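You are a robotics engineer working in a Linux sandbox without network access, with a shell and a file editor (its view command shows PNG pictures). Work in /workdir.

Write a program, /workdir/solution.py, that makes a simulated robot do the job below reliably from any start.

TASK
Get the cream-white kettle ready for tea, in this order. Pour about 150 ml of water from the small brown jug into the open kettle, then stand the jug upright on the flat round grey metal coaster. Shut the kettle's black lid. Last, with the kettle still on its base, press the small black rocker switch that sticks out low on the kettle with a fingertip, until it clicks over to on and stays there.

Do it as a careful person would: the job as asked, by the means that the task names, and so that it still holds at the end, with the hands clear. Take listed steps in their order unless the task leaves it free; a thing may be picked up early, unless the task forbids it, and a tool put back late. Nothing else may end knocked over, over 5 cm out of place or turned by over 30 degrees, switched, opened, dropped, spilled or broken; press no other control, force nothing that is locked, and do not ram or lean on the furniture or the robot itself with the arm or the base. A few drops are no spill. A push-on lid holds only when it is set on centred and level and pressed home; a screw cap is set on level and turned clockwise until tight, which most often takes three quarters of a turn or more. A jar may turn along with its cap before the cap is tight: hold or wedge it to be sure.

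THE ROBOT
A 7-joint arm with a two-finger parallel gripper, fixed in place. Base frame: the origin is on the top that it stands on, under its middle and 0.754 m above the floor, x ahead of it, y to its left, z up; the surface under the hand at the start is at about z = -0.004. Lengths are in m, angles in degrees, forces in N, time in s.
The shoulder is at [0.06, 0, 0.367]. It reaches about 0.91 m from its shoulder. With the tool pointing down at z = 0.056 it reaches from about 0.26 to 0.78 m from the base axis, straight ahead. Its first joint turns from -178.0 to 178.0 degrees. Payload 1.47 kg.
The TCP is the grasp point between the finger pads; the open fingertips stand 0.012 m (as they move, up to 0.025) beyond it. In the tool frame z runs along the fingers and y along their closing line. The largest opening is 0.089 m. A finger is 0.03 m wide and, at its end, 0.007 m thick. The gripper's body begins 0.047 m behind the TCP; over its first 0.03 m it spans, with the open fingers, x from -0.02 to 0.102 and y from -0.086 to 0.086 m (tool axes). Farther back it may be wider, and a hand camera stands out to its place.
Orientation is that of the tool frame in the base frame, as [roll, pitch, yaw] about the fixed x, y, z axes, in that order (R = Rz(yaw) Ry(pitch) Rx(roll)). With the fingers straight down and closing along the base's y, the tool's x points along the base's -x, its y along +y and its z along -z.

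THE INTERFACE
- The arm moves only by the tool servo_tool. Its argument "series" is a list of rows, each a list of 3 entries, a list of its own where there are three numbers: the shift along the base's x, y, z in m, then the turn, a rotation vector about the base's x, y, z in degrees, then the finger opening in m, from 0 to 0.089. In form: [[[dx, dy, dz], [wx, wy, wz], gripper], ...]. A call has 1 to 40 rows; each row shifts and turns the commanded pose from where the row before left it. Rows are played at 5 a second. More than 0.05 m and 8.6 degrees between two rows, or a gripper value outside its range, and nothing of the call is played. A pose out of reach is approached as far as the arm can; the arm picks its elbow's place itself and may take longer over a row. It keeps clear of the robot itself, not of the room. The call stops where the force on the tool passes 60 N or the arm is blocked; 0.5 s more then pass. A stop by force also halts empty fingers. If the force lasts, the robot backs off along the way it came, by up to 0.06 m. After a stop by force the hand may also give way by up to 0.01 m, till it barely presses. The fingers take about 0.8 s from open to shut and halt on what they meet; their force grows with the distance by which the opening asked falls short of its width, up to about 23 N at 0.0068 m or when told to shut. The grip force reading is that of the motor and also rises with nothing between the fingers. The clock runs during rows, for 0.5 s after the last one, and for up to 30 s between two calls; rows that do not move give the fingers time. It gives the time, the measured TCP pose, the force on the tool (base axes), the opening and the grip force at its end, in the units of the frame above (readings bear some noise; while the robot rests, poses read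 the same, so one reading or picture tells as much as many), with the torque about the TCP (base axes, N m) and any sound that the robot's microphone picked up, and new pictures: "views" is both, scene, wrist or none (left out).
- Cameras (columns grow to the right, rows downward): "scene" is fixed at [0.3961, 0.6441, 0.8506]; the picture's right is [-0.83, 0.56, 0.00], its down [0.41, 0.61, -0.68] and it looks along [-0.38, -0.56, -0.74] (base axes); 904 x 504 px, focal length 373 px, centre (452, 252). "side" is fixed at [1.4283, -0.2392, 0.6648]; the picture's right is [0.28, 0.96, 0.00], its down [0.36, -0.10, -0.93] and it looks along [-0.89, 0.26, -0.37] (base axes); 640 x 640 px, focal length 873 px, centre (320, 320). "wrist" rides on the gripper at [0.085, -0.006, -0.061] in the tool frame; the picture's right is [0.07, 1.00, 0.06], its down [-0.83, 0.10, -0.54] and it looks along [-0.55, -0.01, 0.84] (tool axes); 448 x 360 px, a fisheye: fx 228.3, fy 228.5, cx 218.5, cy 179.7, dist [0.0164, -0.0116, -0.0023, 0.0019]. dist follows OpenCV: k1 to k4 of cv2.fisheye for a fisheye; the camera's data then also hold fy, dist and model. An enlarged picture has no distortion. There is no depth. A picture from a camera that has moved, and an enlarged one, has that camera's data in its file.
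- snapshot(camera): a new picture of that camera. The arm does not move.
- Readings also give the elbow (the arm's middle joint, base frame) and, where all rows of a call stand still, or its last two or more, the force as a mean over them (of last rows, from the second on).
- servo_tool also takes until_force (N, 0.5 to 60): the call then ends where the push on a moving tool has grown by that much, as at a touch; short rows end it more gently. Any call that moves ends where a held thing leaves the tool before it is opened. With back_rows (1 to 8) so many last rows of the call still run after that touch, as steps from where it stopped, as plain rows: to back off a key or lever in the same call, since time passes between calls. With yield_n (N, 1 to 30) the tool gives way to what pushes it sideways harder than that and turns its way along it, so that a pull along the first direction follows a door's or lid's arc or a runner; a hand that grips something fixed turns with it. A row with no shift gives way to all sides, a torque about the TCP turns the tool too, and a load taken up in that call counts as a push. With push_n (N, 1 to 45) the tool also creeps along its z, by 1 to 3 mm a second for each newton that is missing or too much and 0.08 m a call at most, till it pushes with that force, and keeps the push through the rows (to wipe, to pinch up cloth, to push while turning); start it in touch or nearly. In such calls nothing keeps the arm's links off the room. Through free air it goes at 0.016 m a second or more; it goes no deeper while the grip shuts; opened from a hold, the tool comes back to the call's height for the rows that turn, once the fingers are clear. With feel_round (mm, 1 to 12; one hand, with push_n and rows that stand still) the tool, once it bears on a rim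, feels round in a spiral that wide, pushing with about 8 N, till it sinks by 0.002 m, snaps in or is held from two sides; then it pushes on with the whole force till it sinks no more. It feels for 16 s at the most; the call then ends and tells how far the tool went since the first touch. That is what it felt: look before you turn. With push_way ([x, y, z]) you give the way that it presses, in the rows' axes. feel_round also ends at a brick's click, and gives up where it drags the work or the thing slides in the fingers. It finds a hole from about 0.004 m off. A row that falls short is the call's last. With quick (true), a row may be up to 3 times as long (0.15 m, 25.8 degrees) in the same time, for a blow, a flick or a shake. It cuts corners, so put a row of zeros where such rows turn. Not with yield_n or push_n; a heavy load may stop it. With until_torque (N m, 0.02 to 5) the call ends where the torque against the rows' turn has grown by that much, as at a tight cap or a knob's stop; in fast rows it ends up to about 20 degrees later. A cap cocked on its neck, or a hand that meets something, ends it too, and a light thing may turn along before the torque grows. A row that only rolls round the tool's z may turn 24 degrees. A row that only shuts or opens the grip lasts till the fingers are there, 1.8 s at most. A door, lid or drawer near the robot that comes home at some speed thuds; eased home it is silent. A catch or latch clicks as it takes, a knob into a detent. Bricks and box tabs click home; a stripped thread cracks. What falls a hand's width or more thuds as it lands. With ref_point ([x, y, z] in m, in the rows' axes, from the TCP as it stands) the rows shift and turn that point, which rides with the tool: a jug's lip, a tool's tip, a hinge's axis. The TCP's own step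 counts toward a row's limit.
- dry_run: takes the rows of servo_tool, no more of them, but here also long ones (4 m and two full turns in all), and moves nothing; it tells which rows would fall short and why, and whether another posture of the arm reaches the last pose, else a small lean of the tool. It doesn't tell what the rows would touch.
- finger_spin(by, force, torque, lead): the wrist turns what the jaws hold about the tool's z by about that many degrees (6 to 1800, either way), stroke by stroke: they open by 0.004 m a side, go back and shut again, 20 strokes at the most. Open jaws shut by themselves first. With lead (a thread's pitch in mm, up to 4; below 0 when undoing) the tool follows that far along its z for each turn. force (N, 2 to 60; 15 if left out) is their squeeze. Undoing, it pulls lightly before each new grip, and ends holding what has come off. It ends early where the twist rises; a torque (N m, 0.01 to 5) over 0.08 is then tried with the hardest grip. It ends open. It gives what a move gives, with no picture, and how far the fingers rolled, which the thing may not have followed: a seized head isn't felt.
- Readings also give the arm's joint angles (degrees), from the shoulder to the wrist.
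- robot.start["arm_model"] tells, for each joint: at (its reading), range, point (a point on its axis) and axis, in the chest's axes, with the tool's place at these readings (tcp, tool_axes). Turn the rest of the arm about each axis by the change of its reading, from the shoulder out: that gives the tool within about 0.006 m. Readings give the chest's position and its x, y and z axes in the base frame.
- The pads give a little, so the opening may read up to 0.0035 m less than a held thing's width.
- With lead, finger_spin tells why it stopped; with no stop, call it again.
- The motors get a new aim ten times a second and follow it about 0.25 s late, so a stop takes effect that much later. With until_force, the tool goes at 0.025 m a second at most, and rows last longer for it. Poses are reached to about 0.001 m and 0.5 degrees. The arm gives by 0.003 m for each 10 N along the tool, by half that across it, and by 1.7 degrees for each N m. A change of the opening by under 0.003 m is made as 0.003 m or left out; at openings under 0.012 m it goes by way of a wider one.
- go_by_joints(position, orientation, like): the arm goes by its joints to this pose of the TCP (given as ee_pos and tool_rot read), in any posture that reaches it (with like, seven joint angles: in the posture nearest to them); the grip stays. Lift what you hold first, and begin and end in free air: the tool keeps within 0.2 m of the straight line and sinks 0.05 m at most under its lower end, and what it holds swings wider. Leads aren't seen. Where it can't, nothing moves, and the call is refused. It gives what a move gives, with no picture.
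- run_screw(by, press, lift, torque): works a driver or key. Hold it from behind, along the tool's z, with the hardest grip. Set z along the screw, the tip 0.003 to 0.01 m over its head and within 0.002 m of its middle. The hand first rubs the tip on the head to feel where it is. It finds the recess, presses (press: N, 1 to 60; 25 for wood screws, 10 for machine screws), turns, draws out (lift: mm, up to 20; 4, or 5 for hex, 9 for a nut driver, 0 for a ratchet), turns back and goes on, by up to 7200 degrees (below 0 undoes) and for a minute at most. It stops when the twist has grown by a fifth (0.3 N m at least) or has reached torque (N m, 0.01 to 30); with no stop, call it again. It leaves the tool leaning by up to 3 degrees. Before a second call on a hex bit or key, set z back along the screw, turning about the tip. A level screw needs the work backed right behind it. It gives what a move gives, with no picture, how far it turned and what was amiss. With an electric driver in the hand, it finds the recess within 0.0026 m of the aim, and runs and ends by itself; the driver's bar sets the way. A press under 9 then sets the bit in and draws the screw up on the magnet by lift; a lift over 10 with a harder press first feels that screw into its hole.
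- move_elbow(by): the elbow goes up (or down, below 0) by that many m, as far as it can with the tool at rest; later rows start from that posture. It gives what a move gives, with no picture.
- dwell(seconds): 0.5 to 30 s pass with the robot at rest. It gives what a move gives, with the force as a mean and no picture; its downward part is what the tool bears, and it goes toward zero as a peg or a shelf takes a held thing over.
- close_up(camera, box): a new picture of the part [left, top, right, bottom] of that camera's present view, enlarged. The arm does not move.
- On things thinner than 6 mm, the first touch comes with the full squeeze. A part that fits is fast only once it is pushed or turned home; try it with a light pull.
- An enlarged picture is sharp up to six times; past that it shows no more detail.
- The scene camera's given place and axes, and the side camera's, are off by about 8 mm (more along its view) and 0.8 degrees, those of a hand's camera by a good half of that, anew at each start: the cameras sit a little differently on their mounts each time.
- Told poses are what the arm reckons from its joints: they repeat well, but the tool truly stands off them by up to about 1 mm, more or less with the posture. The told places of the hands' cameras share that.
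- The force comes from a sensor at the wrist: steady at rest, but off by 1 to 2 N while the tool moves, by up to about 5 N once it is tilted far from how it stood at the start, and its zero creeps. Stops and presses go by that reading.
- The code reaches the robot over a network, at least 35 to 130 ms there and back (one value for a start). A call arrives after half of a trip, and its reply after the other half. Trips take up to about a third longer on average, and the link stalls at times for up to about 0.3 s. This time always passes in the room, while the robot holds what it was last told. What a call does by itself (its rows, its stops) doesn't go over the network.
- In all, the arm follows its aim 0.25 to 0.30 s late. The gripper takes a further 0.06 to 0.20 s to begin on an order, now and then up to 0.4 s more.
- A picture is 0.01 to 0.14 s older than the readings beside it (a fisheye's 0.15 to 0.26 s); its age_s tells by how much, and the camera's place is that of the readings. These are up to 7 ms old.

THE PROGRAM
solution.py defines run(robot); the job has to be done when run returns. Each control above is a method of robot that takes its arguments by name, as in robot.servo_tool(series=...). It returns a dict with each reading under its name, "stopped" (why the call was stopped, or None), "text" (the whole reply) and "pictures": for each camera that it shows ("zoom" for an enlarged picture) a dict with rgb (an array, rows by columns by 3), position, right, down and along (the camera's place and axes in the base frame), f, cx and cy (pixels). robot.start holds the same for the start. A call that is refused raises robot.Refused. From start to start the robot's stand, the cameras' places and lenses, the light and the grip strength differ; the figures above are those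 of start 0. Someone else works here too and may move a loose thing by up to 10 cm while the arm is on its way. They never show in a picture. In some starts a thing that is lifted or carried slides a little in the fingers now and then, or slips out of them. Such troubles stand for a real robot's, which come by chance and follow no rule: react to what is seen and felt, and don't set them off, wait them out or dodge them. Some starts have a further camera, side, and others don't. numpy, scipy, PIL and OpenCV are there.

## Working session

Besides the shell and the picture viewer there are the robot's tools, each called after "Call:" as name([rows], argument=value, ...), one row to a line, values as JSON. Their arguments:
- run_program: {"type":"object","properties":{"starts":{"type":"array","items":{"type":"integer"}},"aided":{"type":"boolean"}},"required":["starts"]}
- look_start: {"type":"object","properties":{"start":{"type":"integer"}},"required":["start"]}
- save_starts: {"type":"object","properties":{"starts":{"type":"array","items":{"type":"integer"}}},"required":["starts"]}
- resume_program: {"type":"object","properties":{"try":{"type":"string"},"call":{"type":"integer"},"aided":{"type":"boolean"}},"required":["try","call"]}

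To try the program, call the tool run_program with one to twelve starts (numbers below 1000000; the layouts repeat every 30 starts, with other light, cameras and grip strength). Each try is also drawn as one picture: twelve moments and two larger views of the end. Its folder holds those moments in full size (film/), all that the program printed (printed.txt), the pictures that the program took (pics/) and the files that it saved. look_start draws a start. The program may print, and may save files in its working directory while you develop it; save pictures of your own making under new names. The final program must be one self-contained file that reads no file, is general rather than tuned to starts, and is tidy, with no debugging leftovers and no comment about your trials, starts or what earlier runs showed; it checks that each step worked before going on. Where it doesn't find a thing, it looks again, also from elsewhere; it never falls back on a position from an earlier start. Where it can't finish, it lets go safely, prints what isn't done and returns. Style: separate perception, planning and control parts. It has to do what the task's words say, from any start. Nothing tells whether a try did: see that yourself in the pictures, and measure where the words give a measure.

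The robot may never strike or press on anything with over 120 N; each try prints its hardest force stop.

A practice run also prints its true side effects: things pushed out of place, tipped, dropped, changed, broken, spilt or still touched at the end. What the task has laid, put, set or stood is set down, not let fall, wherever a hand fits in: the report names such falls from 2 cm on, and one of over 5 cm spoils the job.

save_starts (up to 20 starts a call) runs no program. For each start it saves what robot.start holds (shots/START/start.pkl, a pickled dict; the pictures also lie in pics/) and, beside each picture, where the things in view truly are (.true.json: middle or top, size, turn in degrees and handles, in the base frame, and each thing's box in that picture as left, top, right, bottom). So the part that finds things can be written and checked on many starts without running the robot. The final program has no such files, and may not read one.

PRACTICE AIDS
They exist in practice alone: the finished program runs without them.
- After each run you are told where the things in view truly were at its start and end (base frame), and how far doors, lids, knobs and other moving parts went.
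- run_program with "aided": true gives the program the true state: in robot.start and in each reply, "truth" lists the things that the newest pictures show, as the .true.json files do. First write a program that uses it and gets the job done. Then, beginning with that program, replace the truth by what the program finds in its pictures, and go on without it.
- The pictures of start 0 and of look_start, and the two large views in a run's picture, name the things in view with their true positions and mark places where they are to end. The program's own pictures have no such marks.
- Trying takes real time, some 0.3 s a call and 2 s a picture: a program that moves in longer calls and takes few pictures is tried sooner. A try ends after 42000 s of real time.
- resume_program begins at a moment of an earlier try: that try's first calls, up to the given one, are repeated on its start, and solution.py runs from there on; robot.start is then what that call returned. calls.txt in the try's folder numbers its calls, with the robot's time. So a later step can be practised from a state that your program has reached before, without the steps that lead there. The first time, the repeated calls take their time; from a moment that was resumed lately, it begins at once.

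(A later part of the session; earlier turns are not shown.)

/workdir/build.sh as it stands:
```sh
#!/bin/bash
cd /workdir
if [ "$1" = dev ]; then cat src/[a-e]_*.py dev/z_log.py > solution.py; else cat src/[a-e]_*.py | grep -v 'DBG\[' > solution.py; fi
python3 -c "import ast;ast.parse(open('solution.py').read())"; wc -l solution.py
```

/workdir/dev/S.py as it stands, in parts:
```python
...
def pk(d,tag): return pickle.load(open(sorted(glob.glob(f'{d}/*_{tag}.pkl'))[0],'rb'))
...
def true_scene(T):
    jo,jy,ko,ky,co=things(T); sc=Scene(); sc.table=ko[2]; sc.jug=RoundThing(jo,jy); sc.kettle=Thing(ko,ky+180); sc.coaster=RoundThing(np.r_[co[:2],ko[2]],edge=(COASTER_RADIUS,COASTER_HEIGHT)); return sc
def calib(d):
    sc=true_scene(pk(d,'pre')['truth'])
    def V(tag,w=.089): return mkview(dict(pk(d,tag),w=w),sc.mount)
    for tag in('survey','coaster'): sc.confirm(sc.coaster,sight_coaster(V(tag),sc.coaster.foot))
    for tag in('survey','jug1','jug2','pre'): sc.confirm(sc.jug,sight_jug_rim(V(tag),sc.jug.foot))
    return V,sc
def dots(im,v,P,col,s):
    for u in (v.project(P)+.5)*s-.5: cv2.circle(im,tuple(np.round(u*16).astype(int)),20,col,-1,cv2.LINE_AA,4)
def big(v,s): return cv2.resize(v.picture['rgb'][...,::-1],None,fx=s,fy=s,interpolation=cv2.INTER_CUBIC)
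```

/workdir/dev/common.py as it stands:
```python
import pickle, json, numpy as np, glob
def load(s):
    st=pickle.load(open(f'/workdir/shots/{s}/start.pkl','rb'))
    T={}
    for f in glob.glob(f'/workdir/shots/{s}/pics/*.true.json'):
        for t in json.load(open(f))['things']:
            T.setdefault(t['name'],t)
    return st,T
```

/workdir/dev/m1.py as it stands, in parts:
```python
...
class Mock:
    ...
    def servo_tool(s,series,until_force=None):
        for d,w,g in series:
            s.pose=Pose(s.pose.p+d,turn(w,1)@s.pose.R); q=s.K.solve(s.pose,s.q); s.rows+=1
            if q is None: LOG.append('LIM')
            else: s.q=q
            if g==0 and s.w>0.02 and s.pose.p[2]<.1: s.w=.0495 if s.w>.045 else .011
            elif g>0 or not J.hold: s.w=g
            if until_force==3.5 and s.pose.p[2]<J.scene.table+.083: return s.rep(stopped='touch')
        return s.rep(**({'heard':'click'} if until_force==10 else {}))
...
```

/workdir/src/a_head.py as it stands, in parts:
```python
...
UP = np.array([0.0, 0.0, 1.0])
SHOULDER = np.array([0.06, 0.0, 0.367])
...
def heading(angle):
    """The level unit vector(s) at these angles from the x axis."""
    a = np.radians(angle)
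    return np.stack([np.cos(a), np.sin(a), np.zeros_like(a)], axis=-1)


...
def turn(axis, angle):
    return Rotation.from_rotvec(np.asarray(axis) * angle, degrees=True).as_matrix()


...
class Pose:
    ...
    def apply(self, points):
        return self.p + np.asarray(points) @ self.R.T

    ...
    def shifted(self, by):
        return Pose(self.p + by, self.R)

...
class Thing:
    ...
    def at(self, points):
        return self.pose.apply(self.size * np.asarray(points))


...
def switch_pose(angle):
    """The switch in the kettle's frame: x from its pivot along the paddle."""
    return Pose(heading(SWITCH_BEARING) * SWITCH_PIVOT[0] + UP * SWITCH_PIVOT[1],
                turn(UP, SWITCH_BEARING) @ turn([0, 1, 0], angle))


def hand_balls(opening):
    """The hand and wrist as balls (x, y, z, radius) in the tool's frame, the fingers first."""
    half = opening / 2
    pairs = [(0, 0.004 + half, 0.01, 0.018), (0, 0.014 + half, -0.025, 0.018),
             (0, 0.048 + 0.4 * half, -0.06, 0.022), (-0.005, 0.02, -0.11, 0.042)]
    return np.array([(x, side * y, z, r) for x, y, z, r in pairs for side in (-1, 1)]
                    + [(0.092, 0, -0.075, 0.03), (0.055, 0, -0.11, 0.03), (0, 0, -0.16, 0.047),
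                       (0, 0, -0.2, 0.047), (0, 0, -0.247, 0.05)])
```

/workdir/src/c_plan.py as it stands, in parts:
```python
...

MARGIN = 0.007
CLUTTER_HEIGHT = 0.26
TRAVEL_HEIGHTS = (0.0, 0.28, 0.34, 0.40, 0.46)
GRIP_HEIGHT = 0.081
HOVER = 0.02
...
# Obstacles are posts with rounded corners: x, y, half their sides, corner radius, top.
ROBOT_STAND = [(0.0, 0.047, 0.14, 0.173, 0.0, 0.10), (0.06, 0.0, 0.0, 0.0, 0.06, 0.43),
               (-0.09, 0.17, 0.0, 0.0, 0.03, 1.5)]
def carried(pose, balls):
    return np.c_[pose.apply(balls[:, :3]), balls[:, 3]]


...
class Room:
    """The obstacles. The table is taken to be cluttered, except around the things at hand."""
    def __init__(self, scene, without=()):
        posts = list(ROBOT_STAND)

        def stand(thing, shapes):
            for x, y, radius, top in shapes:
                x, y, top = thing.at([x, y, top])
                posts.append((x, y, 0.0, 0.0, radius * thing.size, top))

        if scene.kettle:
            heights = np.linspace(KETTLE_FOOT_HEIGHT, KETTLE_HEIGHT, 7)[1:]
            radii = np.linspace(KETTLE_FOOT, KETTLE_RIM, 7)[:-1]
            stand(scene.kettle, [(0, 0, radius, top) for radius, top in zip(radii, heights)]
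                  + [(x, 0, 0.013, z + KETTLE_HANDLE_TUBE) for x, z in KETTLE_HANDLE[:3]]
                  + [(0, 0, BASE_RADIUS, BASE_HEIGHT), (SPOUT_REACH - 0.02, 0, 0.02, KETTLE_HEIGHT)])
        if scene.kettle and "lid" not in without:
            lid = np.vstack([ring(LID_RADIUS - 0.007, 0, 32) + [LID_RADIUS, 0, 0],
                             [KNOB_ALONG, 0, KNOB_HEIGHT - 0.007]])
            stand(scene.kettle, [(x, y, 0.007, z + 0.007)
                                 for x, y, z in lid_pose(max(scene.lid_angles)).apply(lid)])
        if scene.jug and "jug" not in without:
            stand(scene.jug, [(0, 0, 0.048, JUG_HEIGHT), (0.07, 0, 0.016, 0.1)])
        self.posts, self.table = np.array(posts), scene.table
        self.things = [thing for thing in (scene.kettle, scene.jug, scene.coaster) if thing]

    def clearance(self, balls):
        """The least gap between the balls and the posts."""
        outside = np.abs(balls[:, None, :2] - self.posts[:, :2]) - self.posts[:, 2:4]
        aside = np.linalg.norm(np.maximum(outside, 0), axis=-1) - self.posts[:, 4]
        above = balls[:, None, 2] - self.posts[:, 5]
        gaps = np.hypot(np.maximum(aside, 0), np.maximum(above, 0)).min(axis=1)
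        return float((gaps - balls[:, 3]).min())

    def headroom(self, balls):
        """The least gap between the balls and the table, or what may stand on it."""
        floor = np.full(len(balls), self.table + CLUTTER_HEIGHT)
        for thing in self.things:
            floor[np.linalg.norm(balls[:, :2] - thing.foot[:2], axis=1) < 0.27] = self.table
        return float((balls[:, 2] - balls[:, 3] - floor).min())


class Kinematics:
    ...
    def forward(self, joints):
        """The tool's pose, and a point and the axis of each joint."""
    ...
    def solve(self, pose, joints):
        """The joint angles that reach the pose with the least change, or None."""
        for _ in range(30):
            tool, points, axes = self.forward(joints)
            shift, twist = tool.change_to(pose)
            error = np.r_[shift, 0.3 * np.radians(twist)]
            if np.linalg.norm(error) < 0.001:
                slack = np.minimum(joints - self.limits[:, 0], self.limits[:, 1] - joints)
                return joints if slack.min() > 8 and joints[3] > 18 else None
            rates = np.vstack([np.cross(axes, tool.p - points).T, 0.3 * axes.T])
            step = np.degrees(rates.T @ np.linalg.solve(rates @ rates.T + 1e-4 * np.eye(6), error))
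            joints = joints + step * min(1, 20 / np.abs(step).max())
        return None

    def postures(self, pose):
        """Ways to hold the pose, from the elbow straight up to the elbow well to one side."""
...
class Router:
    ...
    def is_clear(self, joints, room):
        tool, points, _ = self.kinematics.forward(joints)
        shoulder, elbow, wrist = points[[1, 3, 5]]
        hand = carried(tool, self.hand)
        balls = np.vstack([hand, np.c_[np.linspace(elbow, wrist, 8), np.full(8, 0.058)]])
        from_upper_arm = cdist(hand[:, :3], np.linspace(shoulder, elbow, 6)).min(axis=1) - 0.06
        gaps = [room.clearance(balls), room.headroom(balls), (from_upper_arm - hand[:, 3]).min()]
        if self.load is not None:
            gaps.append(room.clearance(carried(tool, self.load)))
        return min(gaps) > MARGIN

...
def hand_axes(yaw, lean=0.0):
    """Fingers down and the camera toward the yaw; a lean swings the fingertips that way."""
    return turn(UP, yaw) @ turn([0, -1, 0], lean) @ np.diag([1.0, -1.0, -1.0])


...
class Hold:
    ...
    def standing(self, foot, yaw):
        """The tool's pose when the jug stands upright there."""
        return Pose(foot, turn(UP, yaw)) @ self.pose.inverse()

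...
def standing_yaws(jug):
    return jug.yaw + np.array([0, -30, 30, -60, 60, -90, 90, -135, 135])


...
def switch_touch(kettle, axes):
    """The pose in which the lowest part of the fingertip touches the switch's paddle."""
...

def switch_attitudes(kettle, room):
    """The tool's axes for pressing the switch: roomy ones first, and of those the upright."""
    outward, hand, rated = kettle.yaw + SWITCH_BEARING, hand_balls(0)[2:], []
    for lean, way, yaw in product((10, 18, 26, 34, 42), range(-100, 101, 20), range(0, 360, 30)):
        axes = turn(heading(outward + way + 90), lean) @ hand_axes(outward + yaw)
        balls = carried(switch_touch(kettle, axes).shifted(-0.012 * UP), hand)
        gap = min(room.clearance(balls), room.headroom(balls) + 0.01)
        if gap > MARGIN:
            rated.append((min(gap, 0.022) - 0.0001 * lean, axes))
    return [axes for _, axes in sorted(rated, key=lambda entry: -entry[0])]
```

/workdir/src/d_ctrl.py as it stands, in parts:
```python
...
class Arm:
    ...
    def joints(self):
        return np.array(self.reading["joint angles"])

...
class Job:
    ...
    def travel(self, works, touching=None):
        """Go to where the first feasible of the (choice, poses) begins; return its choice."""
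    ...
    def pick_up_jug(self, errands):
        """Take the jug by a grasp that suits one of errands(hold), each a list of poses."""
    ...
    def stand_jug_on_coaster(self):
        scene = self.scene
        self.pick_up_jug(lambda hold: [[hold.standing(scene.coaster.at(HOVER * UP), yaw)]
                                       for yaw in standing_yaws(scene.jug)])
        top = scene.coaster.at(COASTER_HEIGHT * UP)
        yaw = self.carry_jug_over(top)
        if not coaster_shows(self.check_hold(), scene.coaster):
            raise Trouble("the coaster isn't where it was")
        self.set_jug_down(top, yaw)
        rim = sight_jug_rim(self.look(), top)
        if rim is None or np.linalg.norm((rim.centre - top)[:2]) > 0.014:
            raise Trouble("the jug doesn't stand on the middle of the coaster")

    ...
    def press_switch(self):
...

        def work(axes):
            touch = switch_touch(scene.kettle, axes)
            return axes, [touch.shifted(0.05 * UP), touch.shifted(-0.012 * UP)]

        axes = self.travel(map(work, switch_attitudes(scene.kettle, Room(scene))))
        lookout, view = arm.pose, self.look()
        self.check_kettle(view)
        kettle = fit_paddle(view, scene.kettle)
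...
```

View /workdir/dev/v.png

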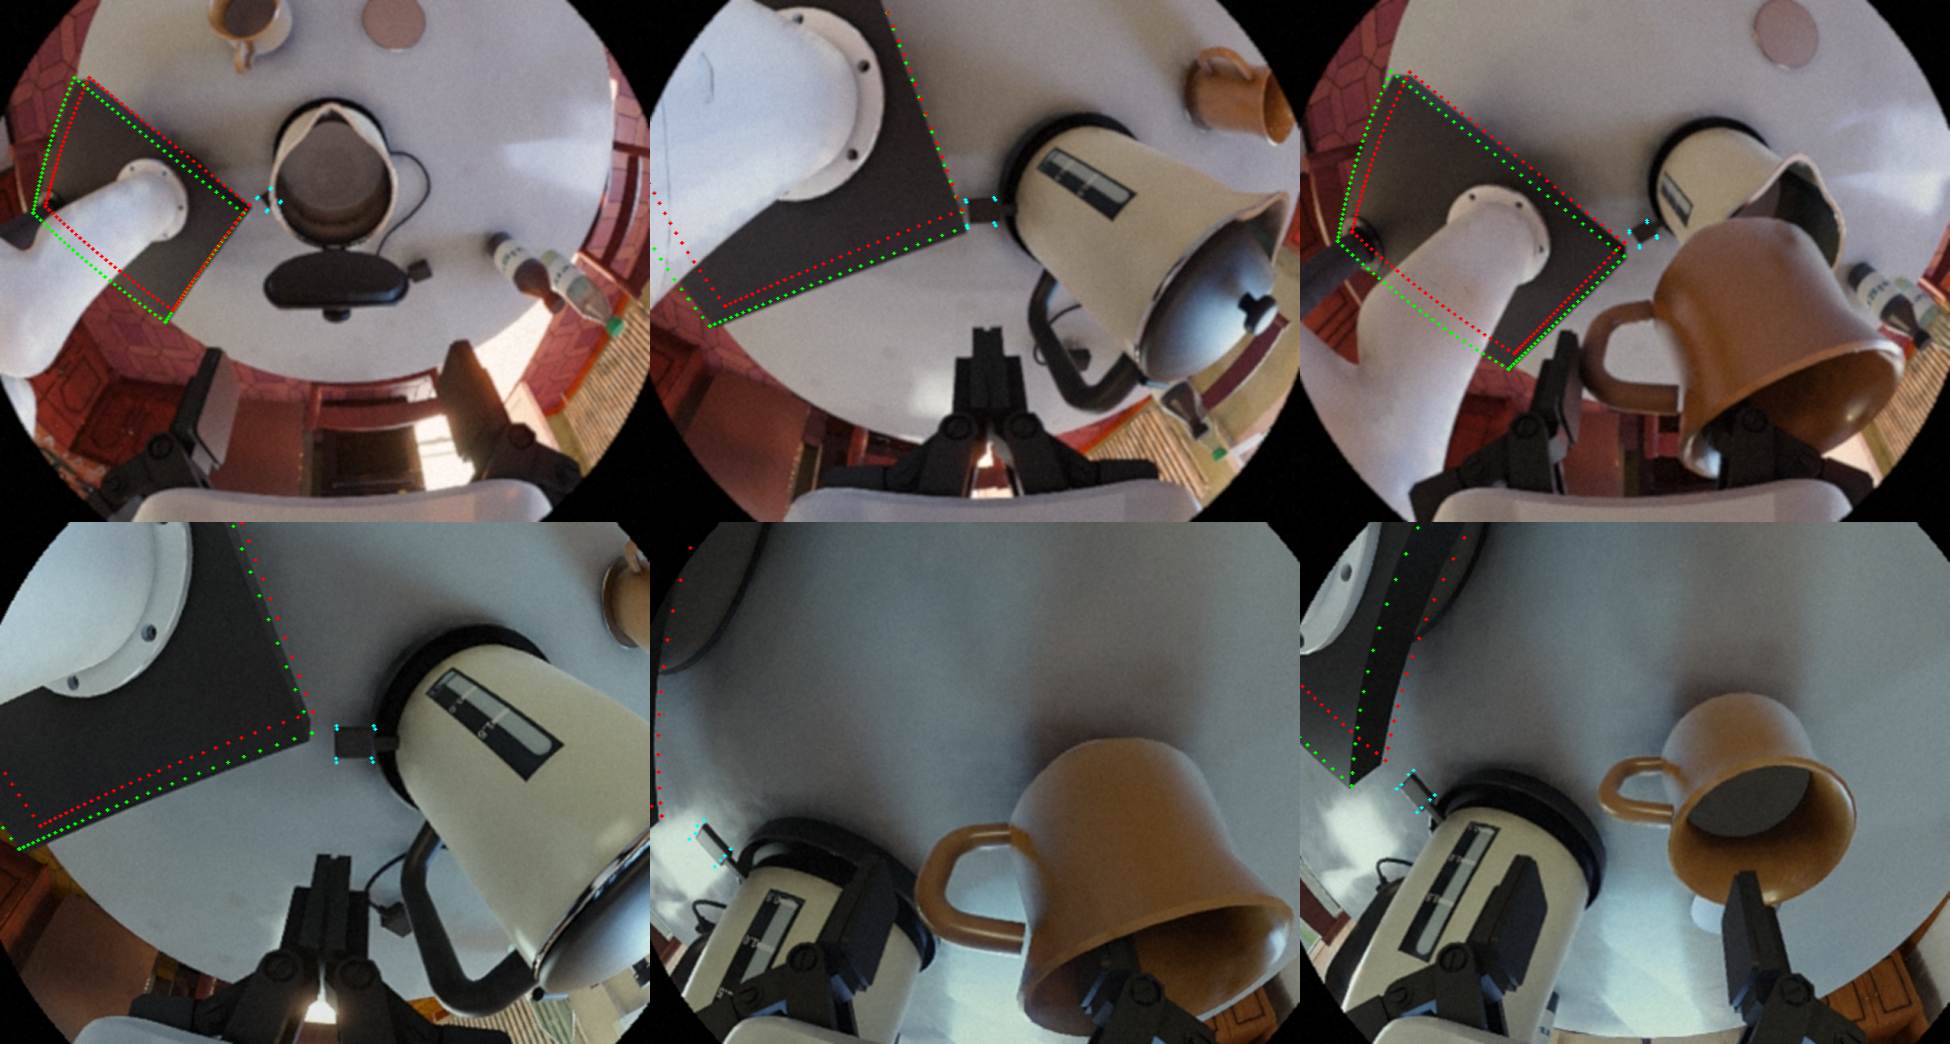

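```bash
cd /workdir/dev; cat > m4.py <<'E'
from S import *
for s in (26,11,19,21,1):
    st,T=load(s); t=true_scene(T); t.lid_angles=(0,); room=Room(t); K=Kinematics(st); k=t.kettle; o=k.yaw+120; out=[]
    for lean,way,yaw in product(range(10,62,4),range(-110,111,10),range(0,360,15)):
        axes=turn(heading(o+way+90),lean)@hand_axes(o+yaw); p=switch_touch(k,axes).shifted(-.012*UP); b=carried(p,hand_balls(0))
        out.append((min(room.clearance(b[2:]),room.headroom(b[2:])+.01),lean,way,yaw,p,b))
    out.sort(key=lambda e:-e[0]); print(s); n=0
    for g,lean,way,yaw,p,b in out[:300]:
        q=K.postures(p)
        if not q: continue
        print('  ',round(g*1e3,1),lean,way,yaw,np.array([room.clearance(x[None]) for x in b]).round(3)*1e3,q[0].round()); n+=1
        if n>7: break
E
python3 m4.py; python3 - <<'E'
from S import *
d='/workdir/runs/007_start11'; V,sc=calib(d); x=pk(d,'sw1'); v=V('sw1'); T=Pose(x['p'],x['R']); im=big(v,3.5); im=np.clip(im*1.9,0,255).astype(np.uint8)
for z,col in((.025,(0,255,0)),(0,(0,255,255)),(-.025,(0,0,255)),(-.047,(255,0,0)),(-.06,(255,0,255))):
    dots(im,v,T.apply([[.015,y,z] for y in np.arange(-.07,.071,.01)]),col,3.5)
cv2.imwrite('v.png',im[700:])
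E
```

```text
26
   17.0 50 70 300 [-2.  1. 20. 20. 38. 17. 51. 23. 21. 42. 48. 66. 92.] [-91.  24.   1. 153.  34.  52. 132.]
   15.7 50 70 0 [10. 12. 27. 22. 26. 25. 16. 24. 16. 53. 34. 55. 84.] [-87.  26.  -1. 151.  36.  53.  73.]
   13.5 46 70 0 [11. 12. 26. 20. 26. 22. 14. 24. 13. 49. 30. 48. 77.] [-85.  22.  -1. 154.  39.  49.  73.]
   13.2 46 70 300 [-2.  0. 18. 17. 36. 13. 50. 22. 22. 42. 43. 59. 86.] [-89.  21.   0. 157.  36.  48. 132.]
   11.9 50 70 15 [11. 11. 24. 19. 16. 19. 12. 31. 32. 60. 34. 55. 83.] [-87.  25.  -1. 152.  37.  53.  57.]
   11.8 50 70 285 [-0.  4. 19. 24. 30. 12. 51. 17. 34. 51. 45. 63. 90.] [-91.  24.   1. 153.  34.  52. 147.]
   11.8 50 70 90 [ 7.  1. 23. 17. 12. 22. 16. 45. 28. 41. 42. 61. 88.] [-90.  24.   0. 153.  35.  52. -17.]
   11.8 50 70 270 [ 1.  7. 17. 23. 22. 12. 50. 14. 43. 58. 42. 61. 88.] [  29.  -39. -133.  155.  -10.   45. -163.]
11
   22.4 46 60 15 [13. 16. 28. 32. 25. 22. 26. 49. 36. 61. 50. 68. 97.] [-88.  21.  -2. 155.  47.  49.  48.]
   21.6 42 50 105 [ 19.  15.  30.  25.  22.  27.  48.  31.  23.  50.  72.  93. 119.] [-91.  17.  -1. 162.  56.  43. -54.]
   19.9 42 60 15 [12. 15. 27. 30. 24. 20. 24. 48. 34. 58. 45. 62. 91.] [-85.  18.  -2. 158.  49.  45.  49.]
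   19.3 46 60 0 [12. 13. 30. 31. 33. 31. 28. 41. 19. 53. 49. 67. 96.] [-88.  22.  -2. 154.  47.  49.  63.]
   19.2 46 60 75 [ 17.  21.  26.  29.  19.  21.  29.  46.  54.  62.  56.  74. 101.] [-91.  21.  -1. 156.  45.  48. -12.]
   19.2 46 60 255 [ 21.  17.  29.  26.  21.  19.  49.  28.  40.  60.  56.  74. 101.] [-147.   30.   44.  159.   11.   36. -167.]
   18.7 42 50 285 [ 15.  19.  25.  30.  27.  22.  38.  50.  19.  35.  72.  93. 119.] [-91.  17.  -1. 162.  56.  43. 126.]
   18.5 38 40 105 [ 18.  14.  23.  20.  23.  19.  37.  19.  28.  57.  61.  92. 112.] [-85.  13.  -5. 167.  70.  39. -66.]
19
   27.8 46 60 0 [12. 13. 30. 31. 33. 28. 28. 41. 33. 63. 49. 67. 96.] [-83.  24.  -1. 152.  43.  49.  63.]
   24.4 42 60 0 [12. 13. 29. 29. 33. 24. 26. 41. 30. 60. 43. 61. 90.] [-80.  21.  -2. 155.  46.  45.  64.]
   24.3 50 70 345 [14. 17. 36. 30. 44. 35. 27. 24. 28. 69. 40. 60. 88.] [-85.  29.   0. 146.  33.  54.  89.]
   24.1 46 70 345 [14. 17. 35. 29. 44. 32. 25. 24. 24. 65. 36. 53. 81.] [-83.  25.   0. 149.  35.  50.  89.]
   21.6 42 50 105 [ 21.  17.  30.  25.  22.  35.  49.  37.  23.  50.  76.  93. 119.] [-86.  18.  -0. 160.  52.  43. -54.]
   21.6 38 60 0 [12. 12. 28. 27. 32. 22. 24. 39. 27. 56. 39. 56. 85.] [-77.  18.  -2. 158.  48.  41.  65.]
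   21.3 46 60 15 [13. 16. 28. 31. 25. 21. 26. 49. 49. 71. 50. 68. 97.] [-83.  23.  -2. 153.  43.  49.  48.]
   20.0 38 40 105 [ 20.  16.  24.  20.  23.  26.  37.  24.  28.  57.  65.  97. 125.] [-82.  15.  -3. 165.  66.  39. -66.]
21
   41.1 50 -50 225 [ 22.  22.  51.  42.  84.  42.  95.  74.  41.  78. 114. 137. 162.] [ 10.  27.   0. 154. -54.  49.  86.]
   37.8 54 -50 15 [ 15.  14.  38.  40.  54.  66.  71.  81.  46.  85. 114. 137. 164.] [ 10.  30.   1. 150. -53.  54. -64.]
   37.6 38 -30 0 [16. 15. 38. 38. 42. 63. 62. 67. 39. 57. 87. 92. 99.] [-12.  16.  11. 166. -86.  41. -27.]
   37.5 54 -70 30 [ 25.  24.  39.  46.  38.  73.  57.  77.  49.  98.  86.  99. 122.] [   7.   32.   -1.  145.  -35.   56. -103.]
   37.5 46 -50 225 [ 22.  22.  51.  39.  85.  38.  91.  68.  42.  72. 106. 135. 162.] [  7.  24.   1. 157. -57.  46.  86.]
   37.4 58 -50 15 [ 16.  14.  40.  40.  58.  65.  76.  85.  47.  87. 116. 136. 163.] [ 13.  33.   1. 147. -50.  58. -64.]
   36.6 42 -40 0 [ 16.  15.  38.  37.  54.  63.  63.  68.  48.  71.  98. 120. 133.] [ -2.  19.   5. 162. -71.  44. -38.]
   36.5 50 -60 30 [ 19.  18.  37.  44.  39.  73.  60.  79.  38.  84. 103. 121. 146.] [  7.  29.  -0. 150. -45.  51. -91.]
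1
   33.6 58 -70 225 [ 27.  27.  50.  39.  55.  34.  56.  64.  35.  69.  89. 120. 158.] [-42.  33.  -1. 145. -46.  59.  62.]
   31.9 46 -60 225 [ 26.  25.  52.  38.  47.  32.  36.  49.  36.  66.  69. 100. 138.] [-51.  22.   2. 156. -62.  47.  73.]
   29.7 54 -70 225 [ 27.  27.  50.  37.  55.  30.  53.  60.  34.  65.  87. 118. 156.] [-45.  29.  -1. 148. -48.  56.  62.]
   27.9 38 -50 225 [ 21.  20.  49.  34.  45.  28.  29.  47.  35.  60.  61.  92. 130.] [-63.  16.   6. 162. -79.  40.  83.]
   27.7 42 -60 225 [ 25.  24.  51.  35.  47.  28.  36.  52.  33.  60.  70. 101. 139.] [-56.  19.   3. 158. -65.  44.  72.]
   27.6 46 -60 330 [ 19.  14.  41.  28.  38.  39.  47.  53.  34.  50.  78. 108. 144.] [-55.  22.   4. 155. -63.  49. -33.]
   27.3 46 -60 315 [ 22.  16.  45.  27.  28.  31.  41.  51.  53.  61.  76. 106. 143.] [-55.  21.   4. 156. -63.  48. -18.]
   26.9 42 -50 225 [ 22.  21.  51.  36.  45.  33.  27.  42.  39.  66.  58.  89. 128.] [-57.  19.   5. 161. -76.  44.  85.]
```

View /workdir/dev/v.png

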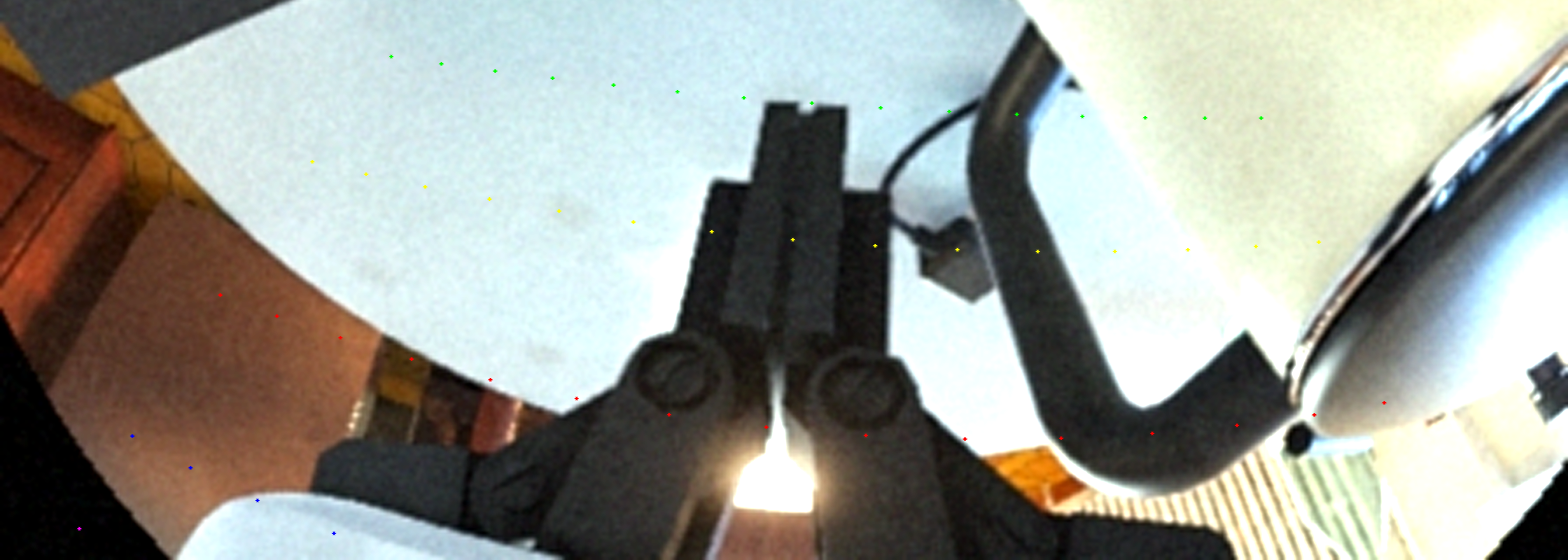

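```bash
cd /workdir && python3 - <<'E'
s=open('src/a_head.py').read()
s=s.replace("(0, 0.004 + half, 0.01, 0.018), (0, 0.014 + half, -0.025, 0.018),","(0, 0.003 + half, 0.008, 0.016), (0, 0.013 + half, -0.025, 0.018),")
s=s.replace("(0, 0.048 + 0.4 * half, -0.06, 0.022)","(0, 0.047 + 0.43 * half, -0.054, 0.02)")
open('src/a_head.py','w').write(s)
s=open('src/c_plan.py').read()
s=s.replace("(0.0, 0.047, 0.14, 0.173, 0.0, 0.10)","(0.0, 0.046, 0.14, 0.174, 0.0, 0.10)")
s=s.replace("return joints if slack.min() > 8 and joints[3] > 18 else None","return joints if (slack > JOINT_SLACK).all() and joints[3] > LEAST_BEND else None")
s=s.replace("CLUTTER_HEIGHT = 0.26\n","JOINT_SLACK, LEAST_BEND = (10, 10, 10, 3, 10, 10, 10), 18\nCLUTTER_HEIGHT, FREE_AROUND = 0.26, 0.27\n")
s=s.replace('''        tool, points, _ = self.kinematics.forward(joints)
        shoulder, elbow, wrist = points[[1, 3, 5]]
        hand = carried(tool, self.hand)
        balls = np.vstack([hand, np.c_[np.linspace(elbow, wrist, 8), np.full(8, 0.058)]])
        from_upper_arm = cdist(hand[:, :3], np.linspace(shoulder, elbow, 6)).min(axis=1) - 0.06
        gaps = [room.clearance(balls), room.headroom(balls), (from_upper_arm - hand[:, 3]).min()]
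''','''        tool, points, axes = self.kinematics.forward(joints)
        hand, elbow, wrist = carried(tool, self.hand), points[3], points[5]
        upper_arm = np.linspace(points[1], points[2], 6)
        links = np.vstack([upper_arm[-1], elbow + np.outer([-0.04, 0.04], axes[3]),
                           np.linspace(wrist - 0.33 * axes[4], wrist, 7),
                           wrist + np.outer([-0.035, 0.035], axes[5])])
        balls = np.vstack([hand, np.c_[links, np.full(len(links), LINK_RADIUS)]])
        gaps = [room.clearance(balls), room.headroom(balls), elbow[2] - SHOULDER[2] - 0.1,
                (cdist(hand[:, :3], upper_arm) - hand[:, 3:]).min() - LINK_RADIUS]
''')
s=s.replace("MARGIN = 0.007\n","MARGIN = 0.007\nLINK_RADIUS = 0.055\n")
s=s.replace('''        self.things = [thing for thing in (scene.kettle, scene.jug, scene.coaster) if thing]
''','''        self.free = [thing.foot for thing in (scene.kettle, scene.jug, scene.coaster) if thing]
        if scene.kettle:
            self.free.append(scene.kettle.at(switch_pose(0).p))
''')
s=s.replace('''        for thing in self.things:
            floor[np.linalg.norm(balls[:, :2] - thing.foot[:2], axis=1) < 0.27] = self.table''','''        for place in self.free:
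            floor[np.linalg.norm(balls[:, :2] - place[:2], axis=1) < FREE_AROUND] = self.table''')
s=s.replace("product((10, 18, 26, 34, 42), range(-100, 101, 20), range(0, 360, 30))","product(range(10, 60, 8), range(-90, 91, 10), range(0, 360, 15))")
s=s.replace("hand_balls(0)[2:], []","hand_balls(0), []").replace('''        gap = min(room.clearance(balls), room.headroom(balls) + 0.01)
        if gap > MARGIN:
            rated.append((min(gap, 0.022) - 0.0001 * lean, axes))''','''        gap = min(room.clearance(balls[2:]), room.clearance(balls[:2]) + 0.01,
                  room.headroom(balls[2:]))
        if gap > MARGIN:
            rated.append((min(gap, 0.024) - 0.0001 * lean, axes))''')
s=s.replace('''def switch_attitudes(''','''def switch_stroke(kettle, axes):
    """Poses from a look at the paddle, along the fingers to just over it, and through it."""
    touch = switch_touch(kettle, axes)
    return [touch.shifted(0.025 * UP - 0.04 * axes[:, 2]), touch.shifted(0.012 * UP),
            touch.shifted(-0.012 * UP)]


def switch_attitudes(''').replace("carried(switch_touch(kettle, axes).shifted(-0.012 * UP), hand)","carried(switch_stroke(kettle, axes)[-1], hand)")
open('src/c_plan.py','w').write(s)
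s=open('src/d_ctrl.py').read()
s=s.replace('''
        def work(axes):
            touch = switch_touch(scene.kettle, axes)
            return axes, [touch.shifted(0.05 * UP), touch.shifted(-0.012 * UP)]

        axes = self.travel(map(work, switch_attitudes(scene.kettle, Room(scene))))
''','''        axes = self.travel((axes, switch_stroke(scene.kettle, axes))
                           for axes in switch_attitudes(scene.kettle, Room(scene)))
''')
s=s.replace('''        self.pick_up_jug(lambda hold: [[hold.standing(scene.coaster.at(HOVER * UP), yaw)]
                                       for yaw in standing_yaws(scene.jug)])''','''        self.pick_up_jug(lambda hold: [[hold.standing(scene.coaster.at(height * UP), yaw)
                                        for height in (0.22, 0)]
                                       for yaw in standing_yaws(scene.jug)])''')
open('src/d_ctrl.py','w').write(s)
E
./build.sh dev; cd dev; sed -i 's/s.w=.0495 if s.w>.045 else .011/s.w=.0495 if s.w>.045 else .0111/; s/elif g>0 or not J.hold: s.w=g/elif g>0 or (not J.hold and s.w!=.0111): s.w=g/' m1.py; python3 m1.py
```

```text
1386 solution.py
0 506 1s swing v v v v v v g0,-1 -90 y0 v v v g0,-1 y0 v 0 sw lean18 way-0 yaw0 q[ 10   8  41 147 -34  40 -35]
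1 510 1s v v v v v v g0,-1 -90 y0 v v v g0,-1 y0 v 0 sw lean34 way-40 yaw-134 q[-110  -39   90  177   25   24   10]
2 507 1s swing v v v v v v g0,-1 -90 y0 v v v g0,-1 y0 v 0 sw lean34 way-70 yaw16 q[-120  -31  102  156   16   50 -131]
3 534 1s swing v v v v v v g0,-1 -90 y0 v v v g0,-1 y0 v swing 0 swing sw lean26 way-40 yaw-13 q[-17 -13 -46 166 -62  41 -62]
4 545 2s v v v v v v swing g0,-1 -90 y0 v v v g0,-1 y0 v 0 sw lean18 way-30 yaw1 q[ 38 -45 -68 175 -81  58 -75]
5 516 1s v v v v v v g0,-1 -90 y0 v v v g0,-1 y0 v 0 sw lean18 way0 yaw0 q[ 43   6  12 147 -30  38 -44]
6 515 1s v v v v v v g0,-1 -90 y0 v v v g0,-1 y0 v 0 sw lean18 way0 yaw0 q[ 13  -1  28 158 -34  32 -46]
7 522 1s v v v v v v g0,-1 -90 y0 v v v g0,-1 y0 v 0 sw lean18 way0 yaw0 q[ 11  -1  35 156 -32  34 -47]
8 465 1s swing v v v v v v g0,-1 -90 y0 v v v g0,-1 y0 v 0 sw lean18 way0 yaw0 q[  8   7  41 149 -38  37 -41]
9 489 1s v v v v v v g0,-1 -90 y0 v v v g0,-1 y0 v 0 sw lean18 way0 yaw0 q[ 17  10  60 149 -45  39 -40]
10 498 1s v v v v v v g0,-1 -90 y0 v v v g0,-1 y0 v swing 0 sw lean18 way0 yaw0 q[ 55   4   1 150 -31  35 -47]
11 527 1s swing v v v v v v g0,-1 -90 y0 v v v g0,-1 y0 v 0 swing sw lean50 way50 yaw116 q[-110    8    3  158   36   60  -44]
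12 513 1s swing v v v v v v g0,-1 -90 y0 v v v g0,-1 y0 v swing 0 sw lean18 way0 yaw-0 q[ 47   1   0 155 -32  34 -45]
13 476 1s swing v v v v v v g0,-1 -90 y0 v v v g0,-1 y0 v 0 swing sw lean18 way-20 yaw1 q[  9 -24 -47 173 -60  41 -57]
14 514 1s swing v v v v v v g0,-1 -90 y0 v v v g0,-1 y0 v 0 sw lean18 way0 yaw0 q[ 12   7  41 147 -37  39 -42]
15 477 1s swing v v v v v v g0,-1 -90 y0 v v v g0,-1 y0 v 0 sw lean18 way-0 yaw-0 q[ 11  11  45 145 -36  42 -32]
16 513 1s swing v v v v v v g0,-1 -90 y0 v v v g0,-1 y0 v 0 sw lean18 way-0 yaw0 q[  9   9  38 145 -36  40 -38]
17 520 1s v v v v v v g0,-1 -90 y0 v v v g0,-1 y0 v 0 sw lean18 way0 yaw0 q[ 16  -1  25 156 -33  33 -50]
18 489 1s v v v v v v g0,-1 -90 y0 v v v g0,-1 y0 v swing 0 sw lean18 way0 yaw0 q[ 51   6   0 148 -31  35 -46]
19 547 1s v v v v v v g0,-1 -90 y0 v v v g0,-1 y0 v 0 swing sw lean50 way50 yaw116 q[-103   11    3  155   34   61  -44]
20 522 1s v v v v v v g0,-1 -90 y0 v v v g0,-1 y0 v 0 sw lean18 way0 yaw0 q[ 33   2  45 154 -38  33 -51]
21 517 2s v v v v v v swing g0,-1 -90 y0 v v v g0,-1 y0 v 0 sw lean26 way-40 yaw3 q[ 28 -20 -37 174 -59  45 -68]
22 481 1s swing v v v v v v g0,-1 -90 y0 v v v g0,-1 y0 v swing 0 sw lean18 way0 yaw0 q[ 46  -1   1 157 -33  33 -47]
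23 518 1s v v v v v v g0,-1 -90 y0 v v v g0,-1 y0 v 0 sw lean18 way0 yaw0 q[ 44   8   2 145 -30  37 -46]
24 489 1s swing v v v v v v g0,-1 -90 y0 v v v g0,-1 y0 v swing 0 sw lean18 way0 yaw0 q[ 37  -2   4 157 -35  32 -50]
25 524 1s v v v v v v g0,-1 -90 y0 v v v g0,-1 y0 v swing 0 sw lean18 way0 yaw0 q[ 49   3   1 151 -32  35 -48]
26 517 1s swing v v v v v v g0,-1 -90 y0 v v v g0,-1 y0 v 0 swing sw lean50 way70 yaw-7 q[-95  14   1 150  27  64  80]
27 522 1s v v v v v v g0,-1 -90 y0 v v v g0,-1 y0 v 0 sw lean18 way0 yaw0 q[ 33   6  47 152 -40  35 -44]
28 525 1s v v v v v v g0,-1 -90 y0 v v v g0,-1 y0 v 0 sw lean34 way-50 yaw-10 q[ 35 -18 -40 174 -61  52 -55]
29 515 1s v v v v v v g0,-1 -90 y0 v v v g0,-1 y0 v 0 sw lean18 way0 yaw0 q[ 65   1 -15 155 -32  33 -45]
30 524 1s v v v v v v g0,-1 -90 y0 v v v g0,-1 y0 v 0 sw lean18 way-0 yaw0 q[ 18   7  33 147 -32  40 -37]
31 516 1s v v v v v v g0,-1 -90 y0 v v v g0,-1 y0 v 0 swing sw lean34 way-40 yaw-134 q[ -4 -17 -50 172 -71  51  71]
32 533 1s v swing v v v v v swing g0,-1 -90 y0 v v v g0,-1 y0 v 0 sw lean34 way-70 yaw16 q[-94  11  65 154 -35  57 -91]
33 548 1s v v v v v v g0,-1 -90 y0 v v v g0,-1 y0 v 0 swing sw lean26 way-40 yaw-13 q[-17 -13 -46 166 -62  41 -62]
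34 526 2s swing v v v v v v swing g0,-1 -90 y0 v v v g0,-1 y0 v 0 sw lean18 way-30 yaw1 q[ 38 -44 -68 175 -81  58 -75]
35 516 1s v v v v v v g0,-1 -90 y0 v v v g0,-1 y0 v 0 sw lean18 way0 yaw0 q[ 41   6  13 146 -31  38 -44]
36 517 1s v v v v v v g0,-1 -90 y0 v v v g0,-1 y0 v 0 sw lean18 way0 yaw0 q[ 42  -1  -2 158 -35  32 -46]
37 503 1s swing v v v v v v g0,-1 -90 y0 v v v g0,-1 y0 v 0 sw lean18 way0 yaw0 q[  8  -1  38 156 -32  34 -47]
38 484 1s v v v v v v g0,-1 -90 y0 v v v g0,-1 y0 v swing 0 sw lean18 way0 yaw0 q[ 49   5   0 150 -32  35 -46]
39 488 1s v v v v v v g0,-1 -90 y0 v v v g0,-1 y0 v 0 sw lean18 way0 yaw0 q[ 44   6  33 150 -38  35 -46]
```

```bash
cd /workdir && ls && cat build.sh && wc -l src/*.py && cat src/a_head.py
```

```text
build.sh
dev
pics
runs
shots
solution.py
src
start0
#!/bin/bash
cd /workdir
if [ "$1" = dev ]; then cat src/[a-e]_*.py dev/z_log.py > solution.py; else cat src/[a-e]_*.py | grep -v 'DBG\[' > solution.py; fi
python3 -c "import ast;ast.parse(open('solution.py').read())"; wc -l solution.py
  169 src/a_head.py
  442 src/b_perc.py
  286 src/c_plan.py
  434 src/d_ctrl.py
 1331 total
"""Get the kettle ready for tea: pour from the jug, stand the jug on its coaster,
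shut the kettle's lid and press its switch.

Lengths are in m, angles in degrees, forces in N and volumes in ml.
"""
from dataclasses import dataclass, field, replace
from itertools import product

import cv2
import numpy as np
from scipy.interpolate import PchipInterpolator
from scipy.ndimage import gaussian_filter1d, map_coordinates, maximum_filter
from scipy.optimize import brentq, least_squares
from scipy.spatial.distance import cdist
from scipy.spatial.transform import Rotation

# ======================================================================================
# Geometry, and the shapes of the things
# ======================================================================================

UP = np.array([0.0, 0.0, 1.0])
SHOULDER = np.array([0.06, 0.0, 0.367])

# The hand, in the tool's frame. FINGERTIP is a corner of the end of the shut fingers.
HAND_CAMERA = np.array([0.088, 0.0, -0.062])
FINGERTIP = np.array([0.015, 0.007, 0.025])
WIDE_OPEN = 0.089

# The jug, from the middle of its foot, x toward its handle. Profiles are (radius, height).
JUG_HEIGHT, JUG_RIM, JUG_WALL, JUG_FLOOR = 0.111, 0.045, 0.0033, 0.005
JUG_PROFILE = np.array([(0.035, 0.0), (0.0435, 0.017), (0.048, 0.038), (0.044, 0.062),
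                        (0.0395, 0.088), (JUG_RIM, JUG_HEIGHT)])
JUG_HANDLE = np.array([(0.046, 0.0925), (0.066, 0.091), (0.075, 0.086), (0.0795, 0.077),
                       (0.079, 0.052), (0.074, 0.043), (0.066, 0.039), (0.054, 0.037)])
JUG_HANDLE_TUBE = 0.006

# The kettle, from the table under its axis, x toward its spout.
KETTLE_HEIGHT, KETTLE_RIM = 0.211, 0.061
KETTLE_FOOT, KETTLE_FOOT_HEIGHT = 0.077, 0.030
BASE_RADIUS, BASE_HEIGHT = 0.089, 0.024
SPOUT_REACH = 0.078
KETTLE_HANDLE = np.array([(-0.066, 0.195), (-0.105, 0.193), (-0.121, 0.175),
                          (-0.121, 0.085), (-0.108, 0.066), (-0.078, 0.063)])
KETTLE_HANDLE_TUBE = 0.011
HINGE = np.array([-0.0615, 0.0, 0.215])
LID_RADIUS, LID_OPEN = 0.060, 82.0
KNOB_ALONG, KNOB_HEIGHT, KNOB_RADIUS = 0.074, 0.031, 0.011
SWITCH_BEARING = 120.0
SWITCH_PIVOT = (0.072, 0.039)
PADDLE_SPAN, PADDLE_HALF_WIDTH, PADDLE_HALF_THICKNESS = (0.027, 0.054), 0.013, 0.0035
SWITCH_ON = 14.0

COASTER_RADIUS, COASTER_HEIGHT = 0.05, 0.004


def unit(v):
    return v / np.linalg.norm(v, axis=-1, keepdims=True)


def heading(angle):
    """The level unit vector(s) at these angles from the x axis."""
    a = np.radians(angle)
    return np.stack([np.cos(a), np.sin(a), np.zeros_like(a)], axis=-1)


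def bearing(v):
    return float(np.degrees(np.arctan2(v[1], v[0])))


def turn(axis, angle):
    return Rotation.from_rotvec(np.asarray(axis) * angle, degrees=True).as_matrix()


def ring(radius, height, count=24):
    return radius * heading(np.arange(count) * 360.0 / count) + height * UP


def upright_curve(pairs, count):
    """Evenly spaced points on a line of (x, z) pairs."""
    run = np.r_[0, np.cumsum(np.linalg.norm(np.diff(pairs, axis=0), axis=1))]
    at = np.linspace(0, run[-1], count)
    return np.c_[np.interp(at, run, pairs[:, 0]), np.zeros(count), np.interp(at, run, pairs[:, 1])]


jug_radius = PchipInterpolator(JUG_PROFILE[:, 1], JUG_PROFILE[:, 0])


def jug_content(level, tilt=0.0):
    """The water in a jug that leans so far, where it stands so high up the lower wall."""
    heights, step = np.linspace(JUG_FLOOR, JUG_HEIGHT, 1000, retstep=True)
    radii = jug_radius(heights) - JUG_WALL
    shore = jug_radius(level) - JUG_WALL - (level - heights) / np.tan(np.radians(tilt + 1e-6))
    cut = np.clip(shore / radii, -1, 1)
    return float(1e6 * step * np.sum(radii ** 2 * (np.arccos(cut) - cut * np.sqrt(1 - cut ** 2))))


@dataclass
class Pose:
    p: np.ndarray
    R: np.ndarray

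    def apply(self, points):
        return self.p + np.asarray(points) @ self.R.T

    def __matmul__(self, other):
        return Pose(self.apply(other.p), self.R @ other.R)

    def inverse(self):
        return Pose(-self.p @ self.R, self.R.T)

    def shifted(self, by):
        return Pose(self.p + by, self.R)

    def raised_to(self, z):
        return self.shifted(UP * max(0.0, z - self.p[2]))

    def change_to(self, other):
        """The shift and the rotation vector, in base axes, that lead to the other pose."""
        return other.p - self.p, Rotation.from_matrix(other.R @ self.R.T).as_rotvec(degrees=True)

    def steps_to(self, other, step, swing):
        """Poses on the straight way to the other pose, at most so far apart."""
        shift, twist = self.change_to(other)
        count = int(np.ceil(max(1, np.linalg.norm(shift) / step, np.linalg.norm(twist) / swing)))
        return [Pose(self.p + shift * t, turn(twist, t) @ self.R)
                for t in np.arange(1, count + 1) / count]


@dataclass(eq=False)
class Thing:
    """Something that stands upright."""
    foot: np.ndarray
    yaw: float = 0.0
    size: float = 1.0

    @property
    def pose(self):
        return Pose(self.foot, turn(UP, self.yaw))

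    def at(self, points):
        return self.pose.apply(self.size * np.asarray(points))


def poses_along(start, poses, step, swing):
    """Close-set poses on the straight ways from the start through the given poses."""
    return [pose for a, b in zip([start, *poses], poses) for pose in a.steps_to(b, step, swing)]


def lid_pose(angle):
    """The lid in the kettle's frame: x from the hinge across it, z out of its top."""
    return Pose(HINGE, turn([0, -1, 0], angle))


def switch_pose(angle):
    """The switch in the kettle's frame: x from its pivot along the paddle."""
    return Pose(heading(SWITCH_BEARING) * SWITCH_PIVOT[0] + UP * SWITCH_PIVOT[1],
                turn(UP, SWITCH_BEARING) @ turn([0, 1, 0], angle))


def hand_balls(opening):
    """The hand and wrist as balls (x, y, z, radius) in the tool's frame, the fingers first."""
    half = opening / 2
    pairs = [(0, 0.003 + half, 0.008, 0.016), (0, 0.013 + half, -0.025, 0.018),
             (0, 0.047 + 0.43 * half, -0.054, 0.02), (-0.005, 0.02, -0.11, 0.042)]
    return np.array([(x, side * y, z, r) for x, y, z, r in pairs for side in (-1, 1)]
                    + [(0.092, 0, -0.075, 0.03), (0.055, 0, -0.11, 0.03), (0, 0, -0.16, 0.047),
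                       (0, 0, -0.2, 0.047), (0, 0, -0.247, 0.05)])
```

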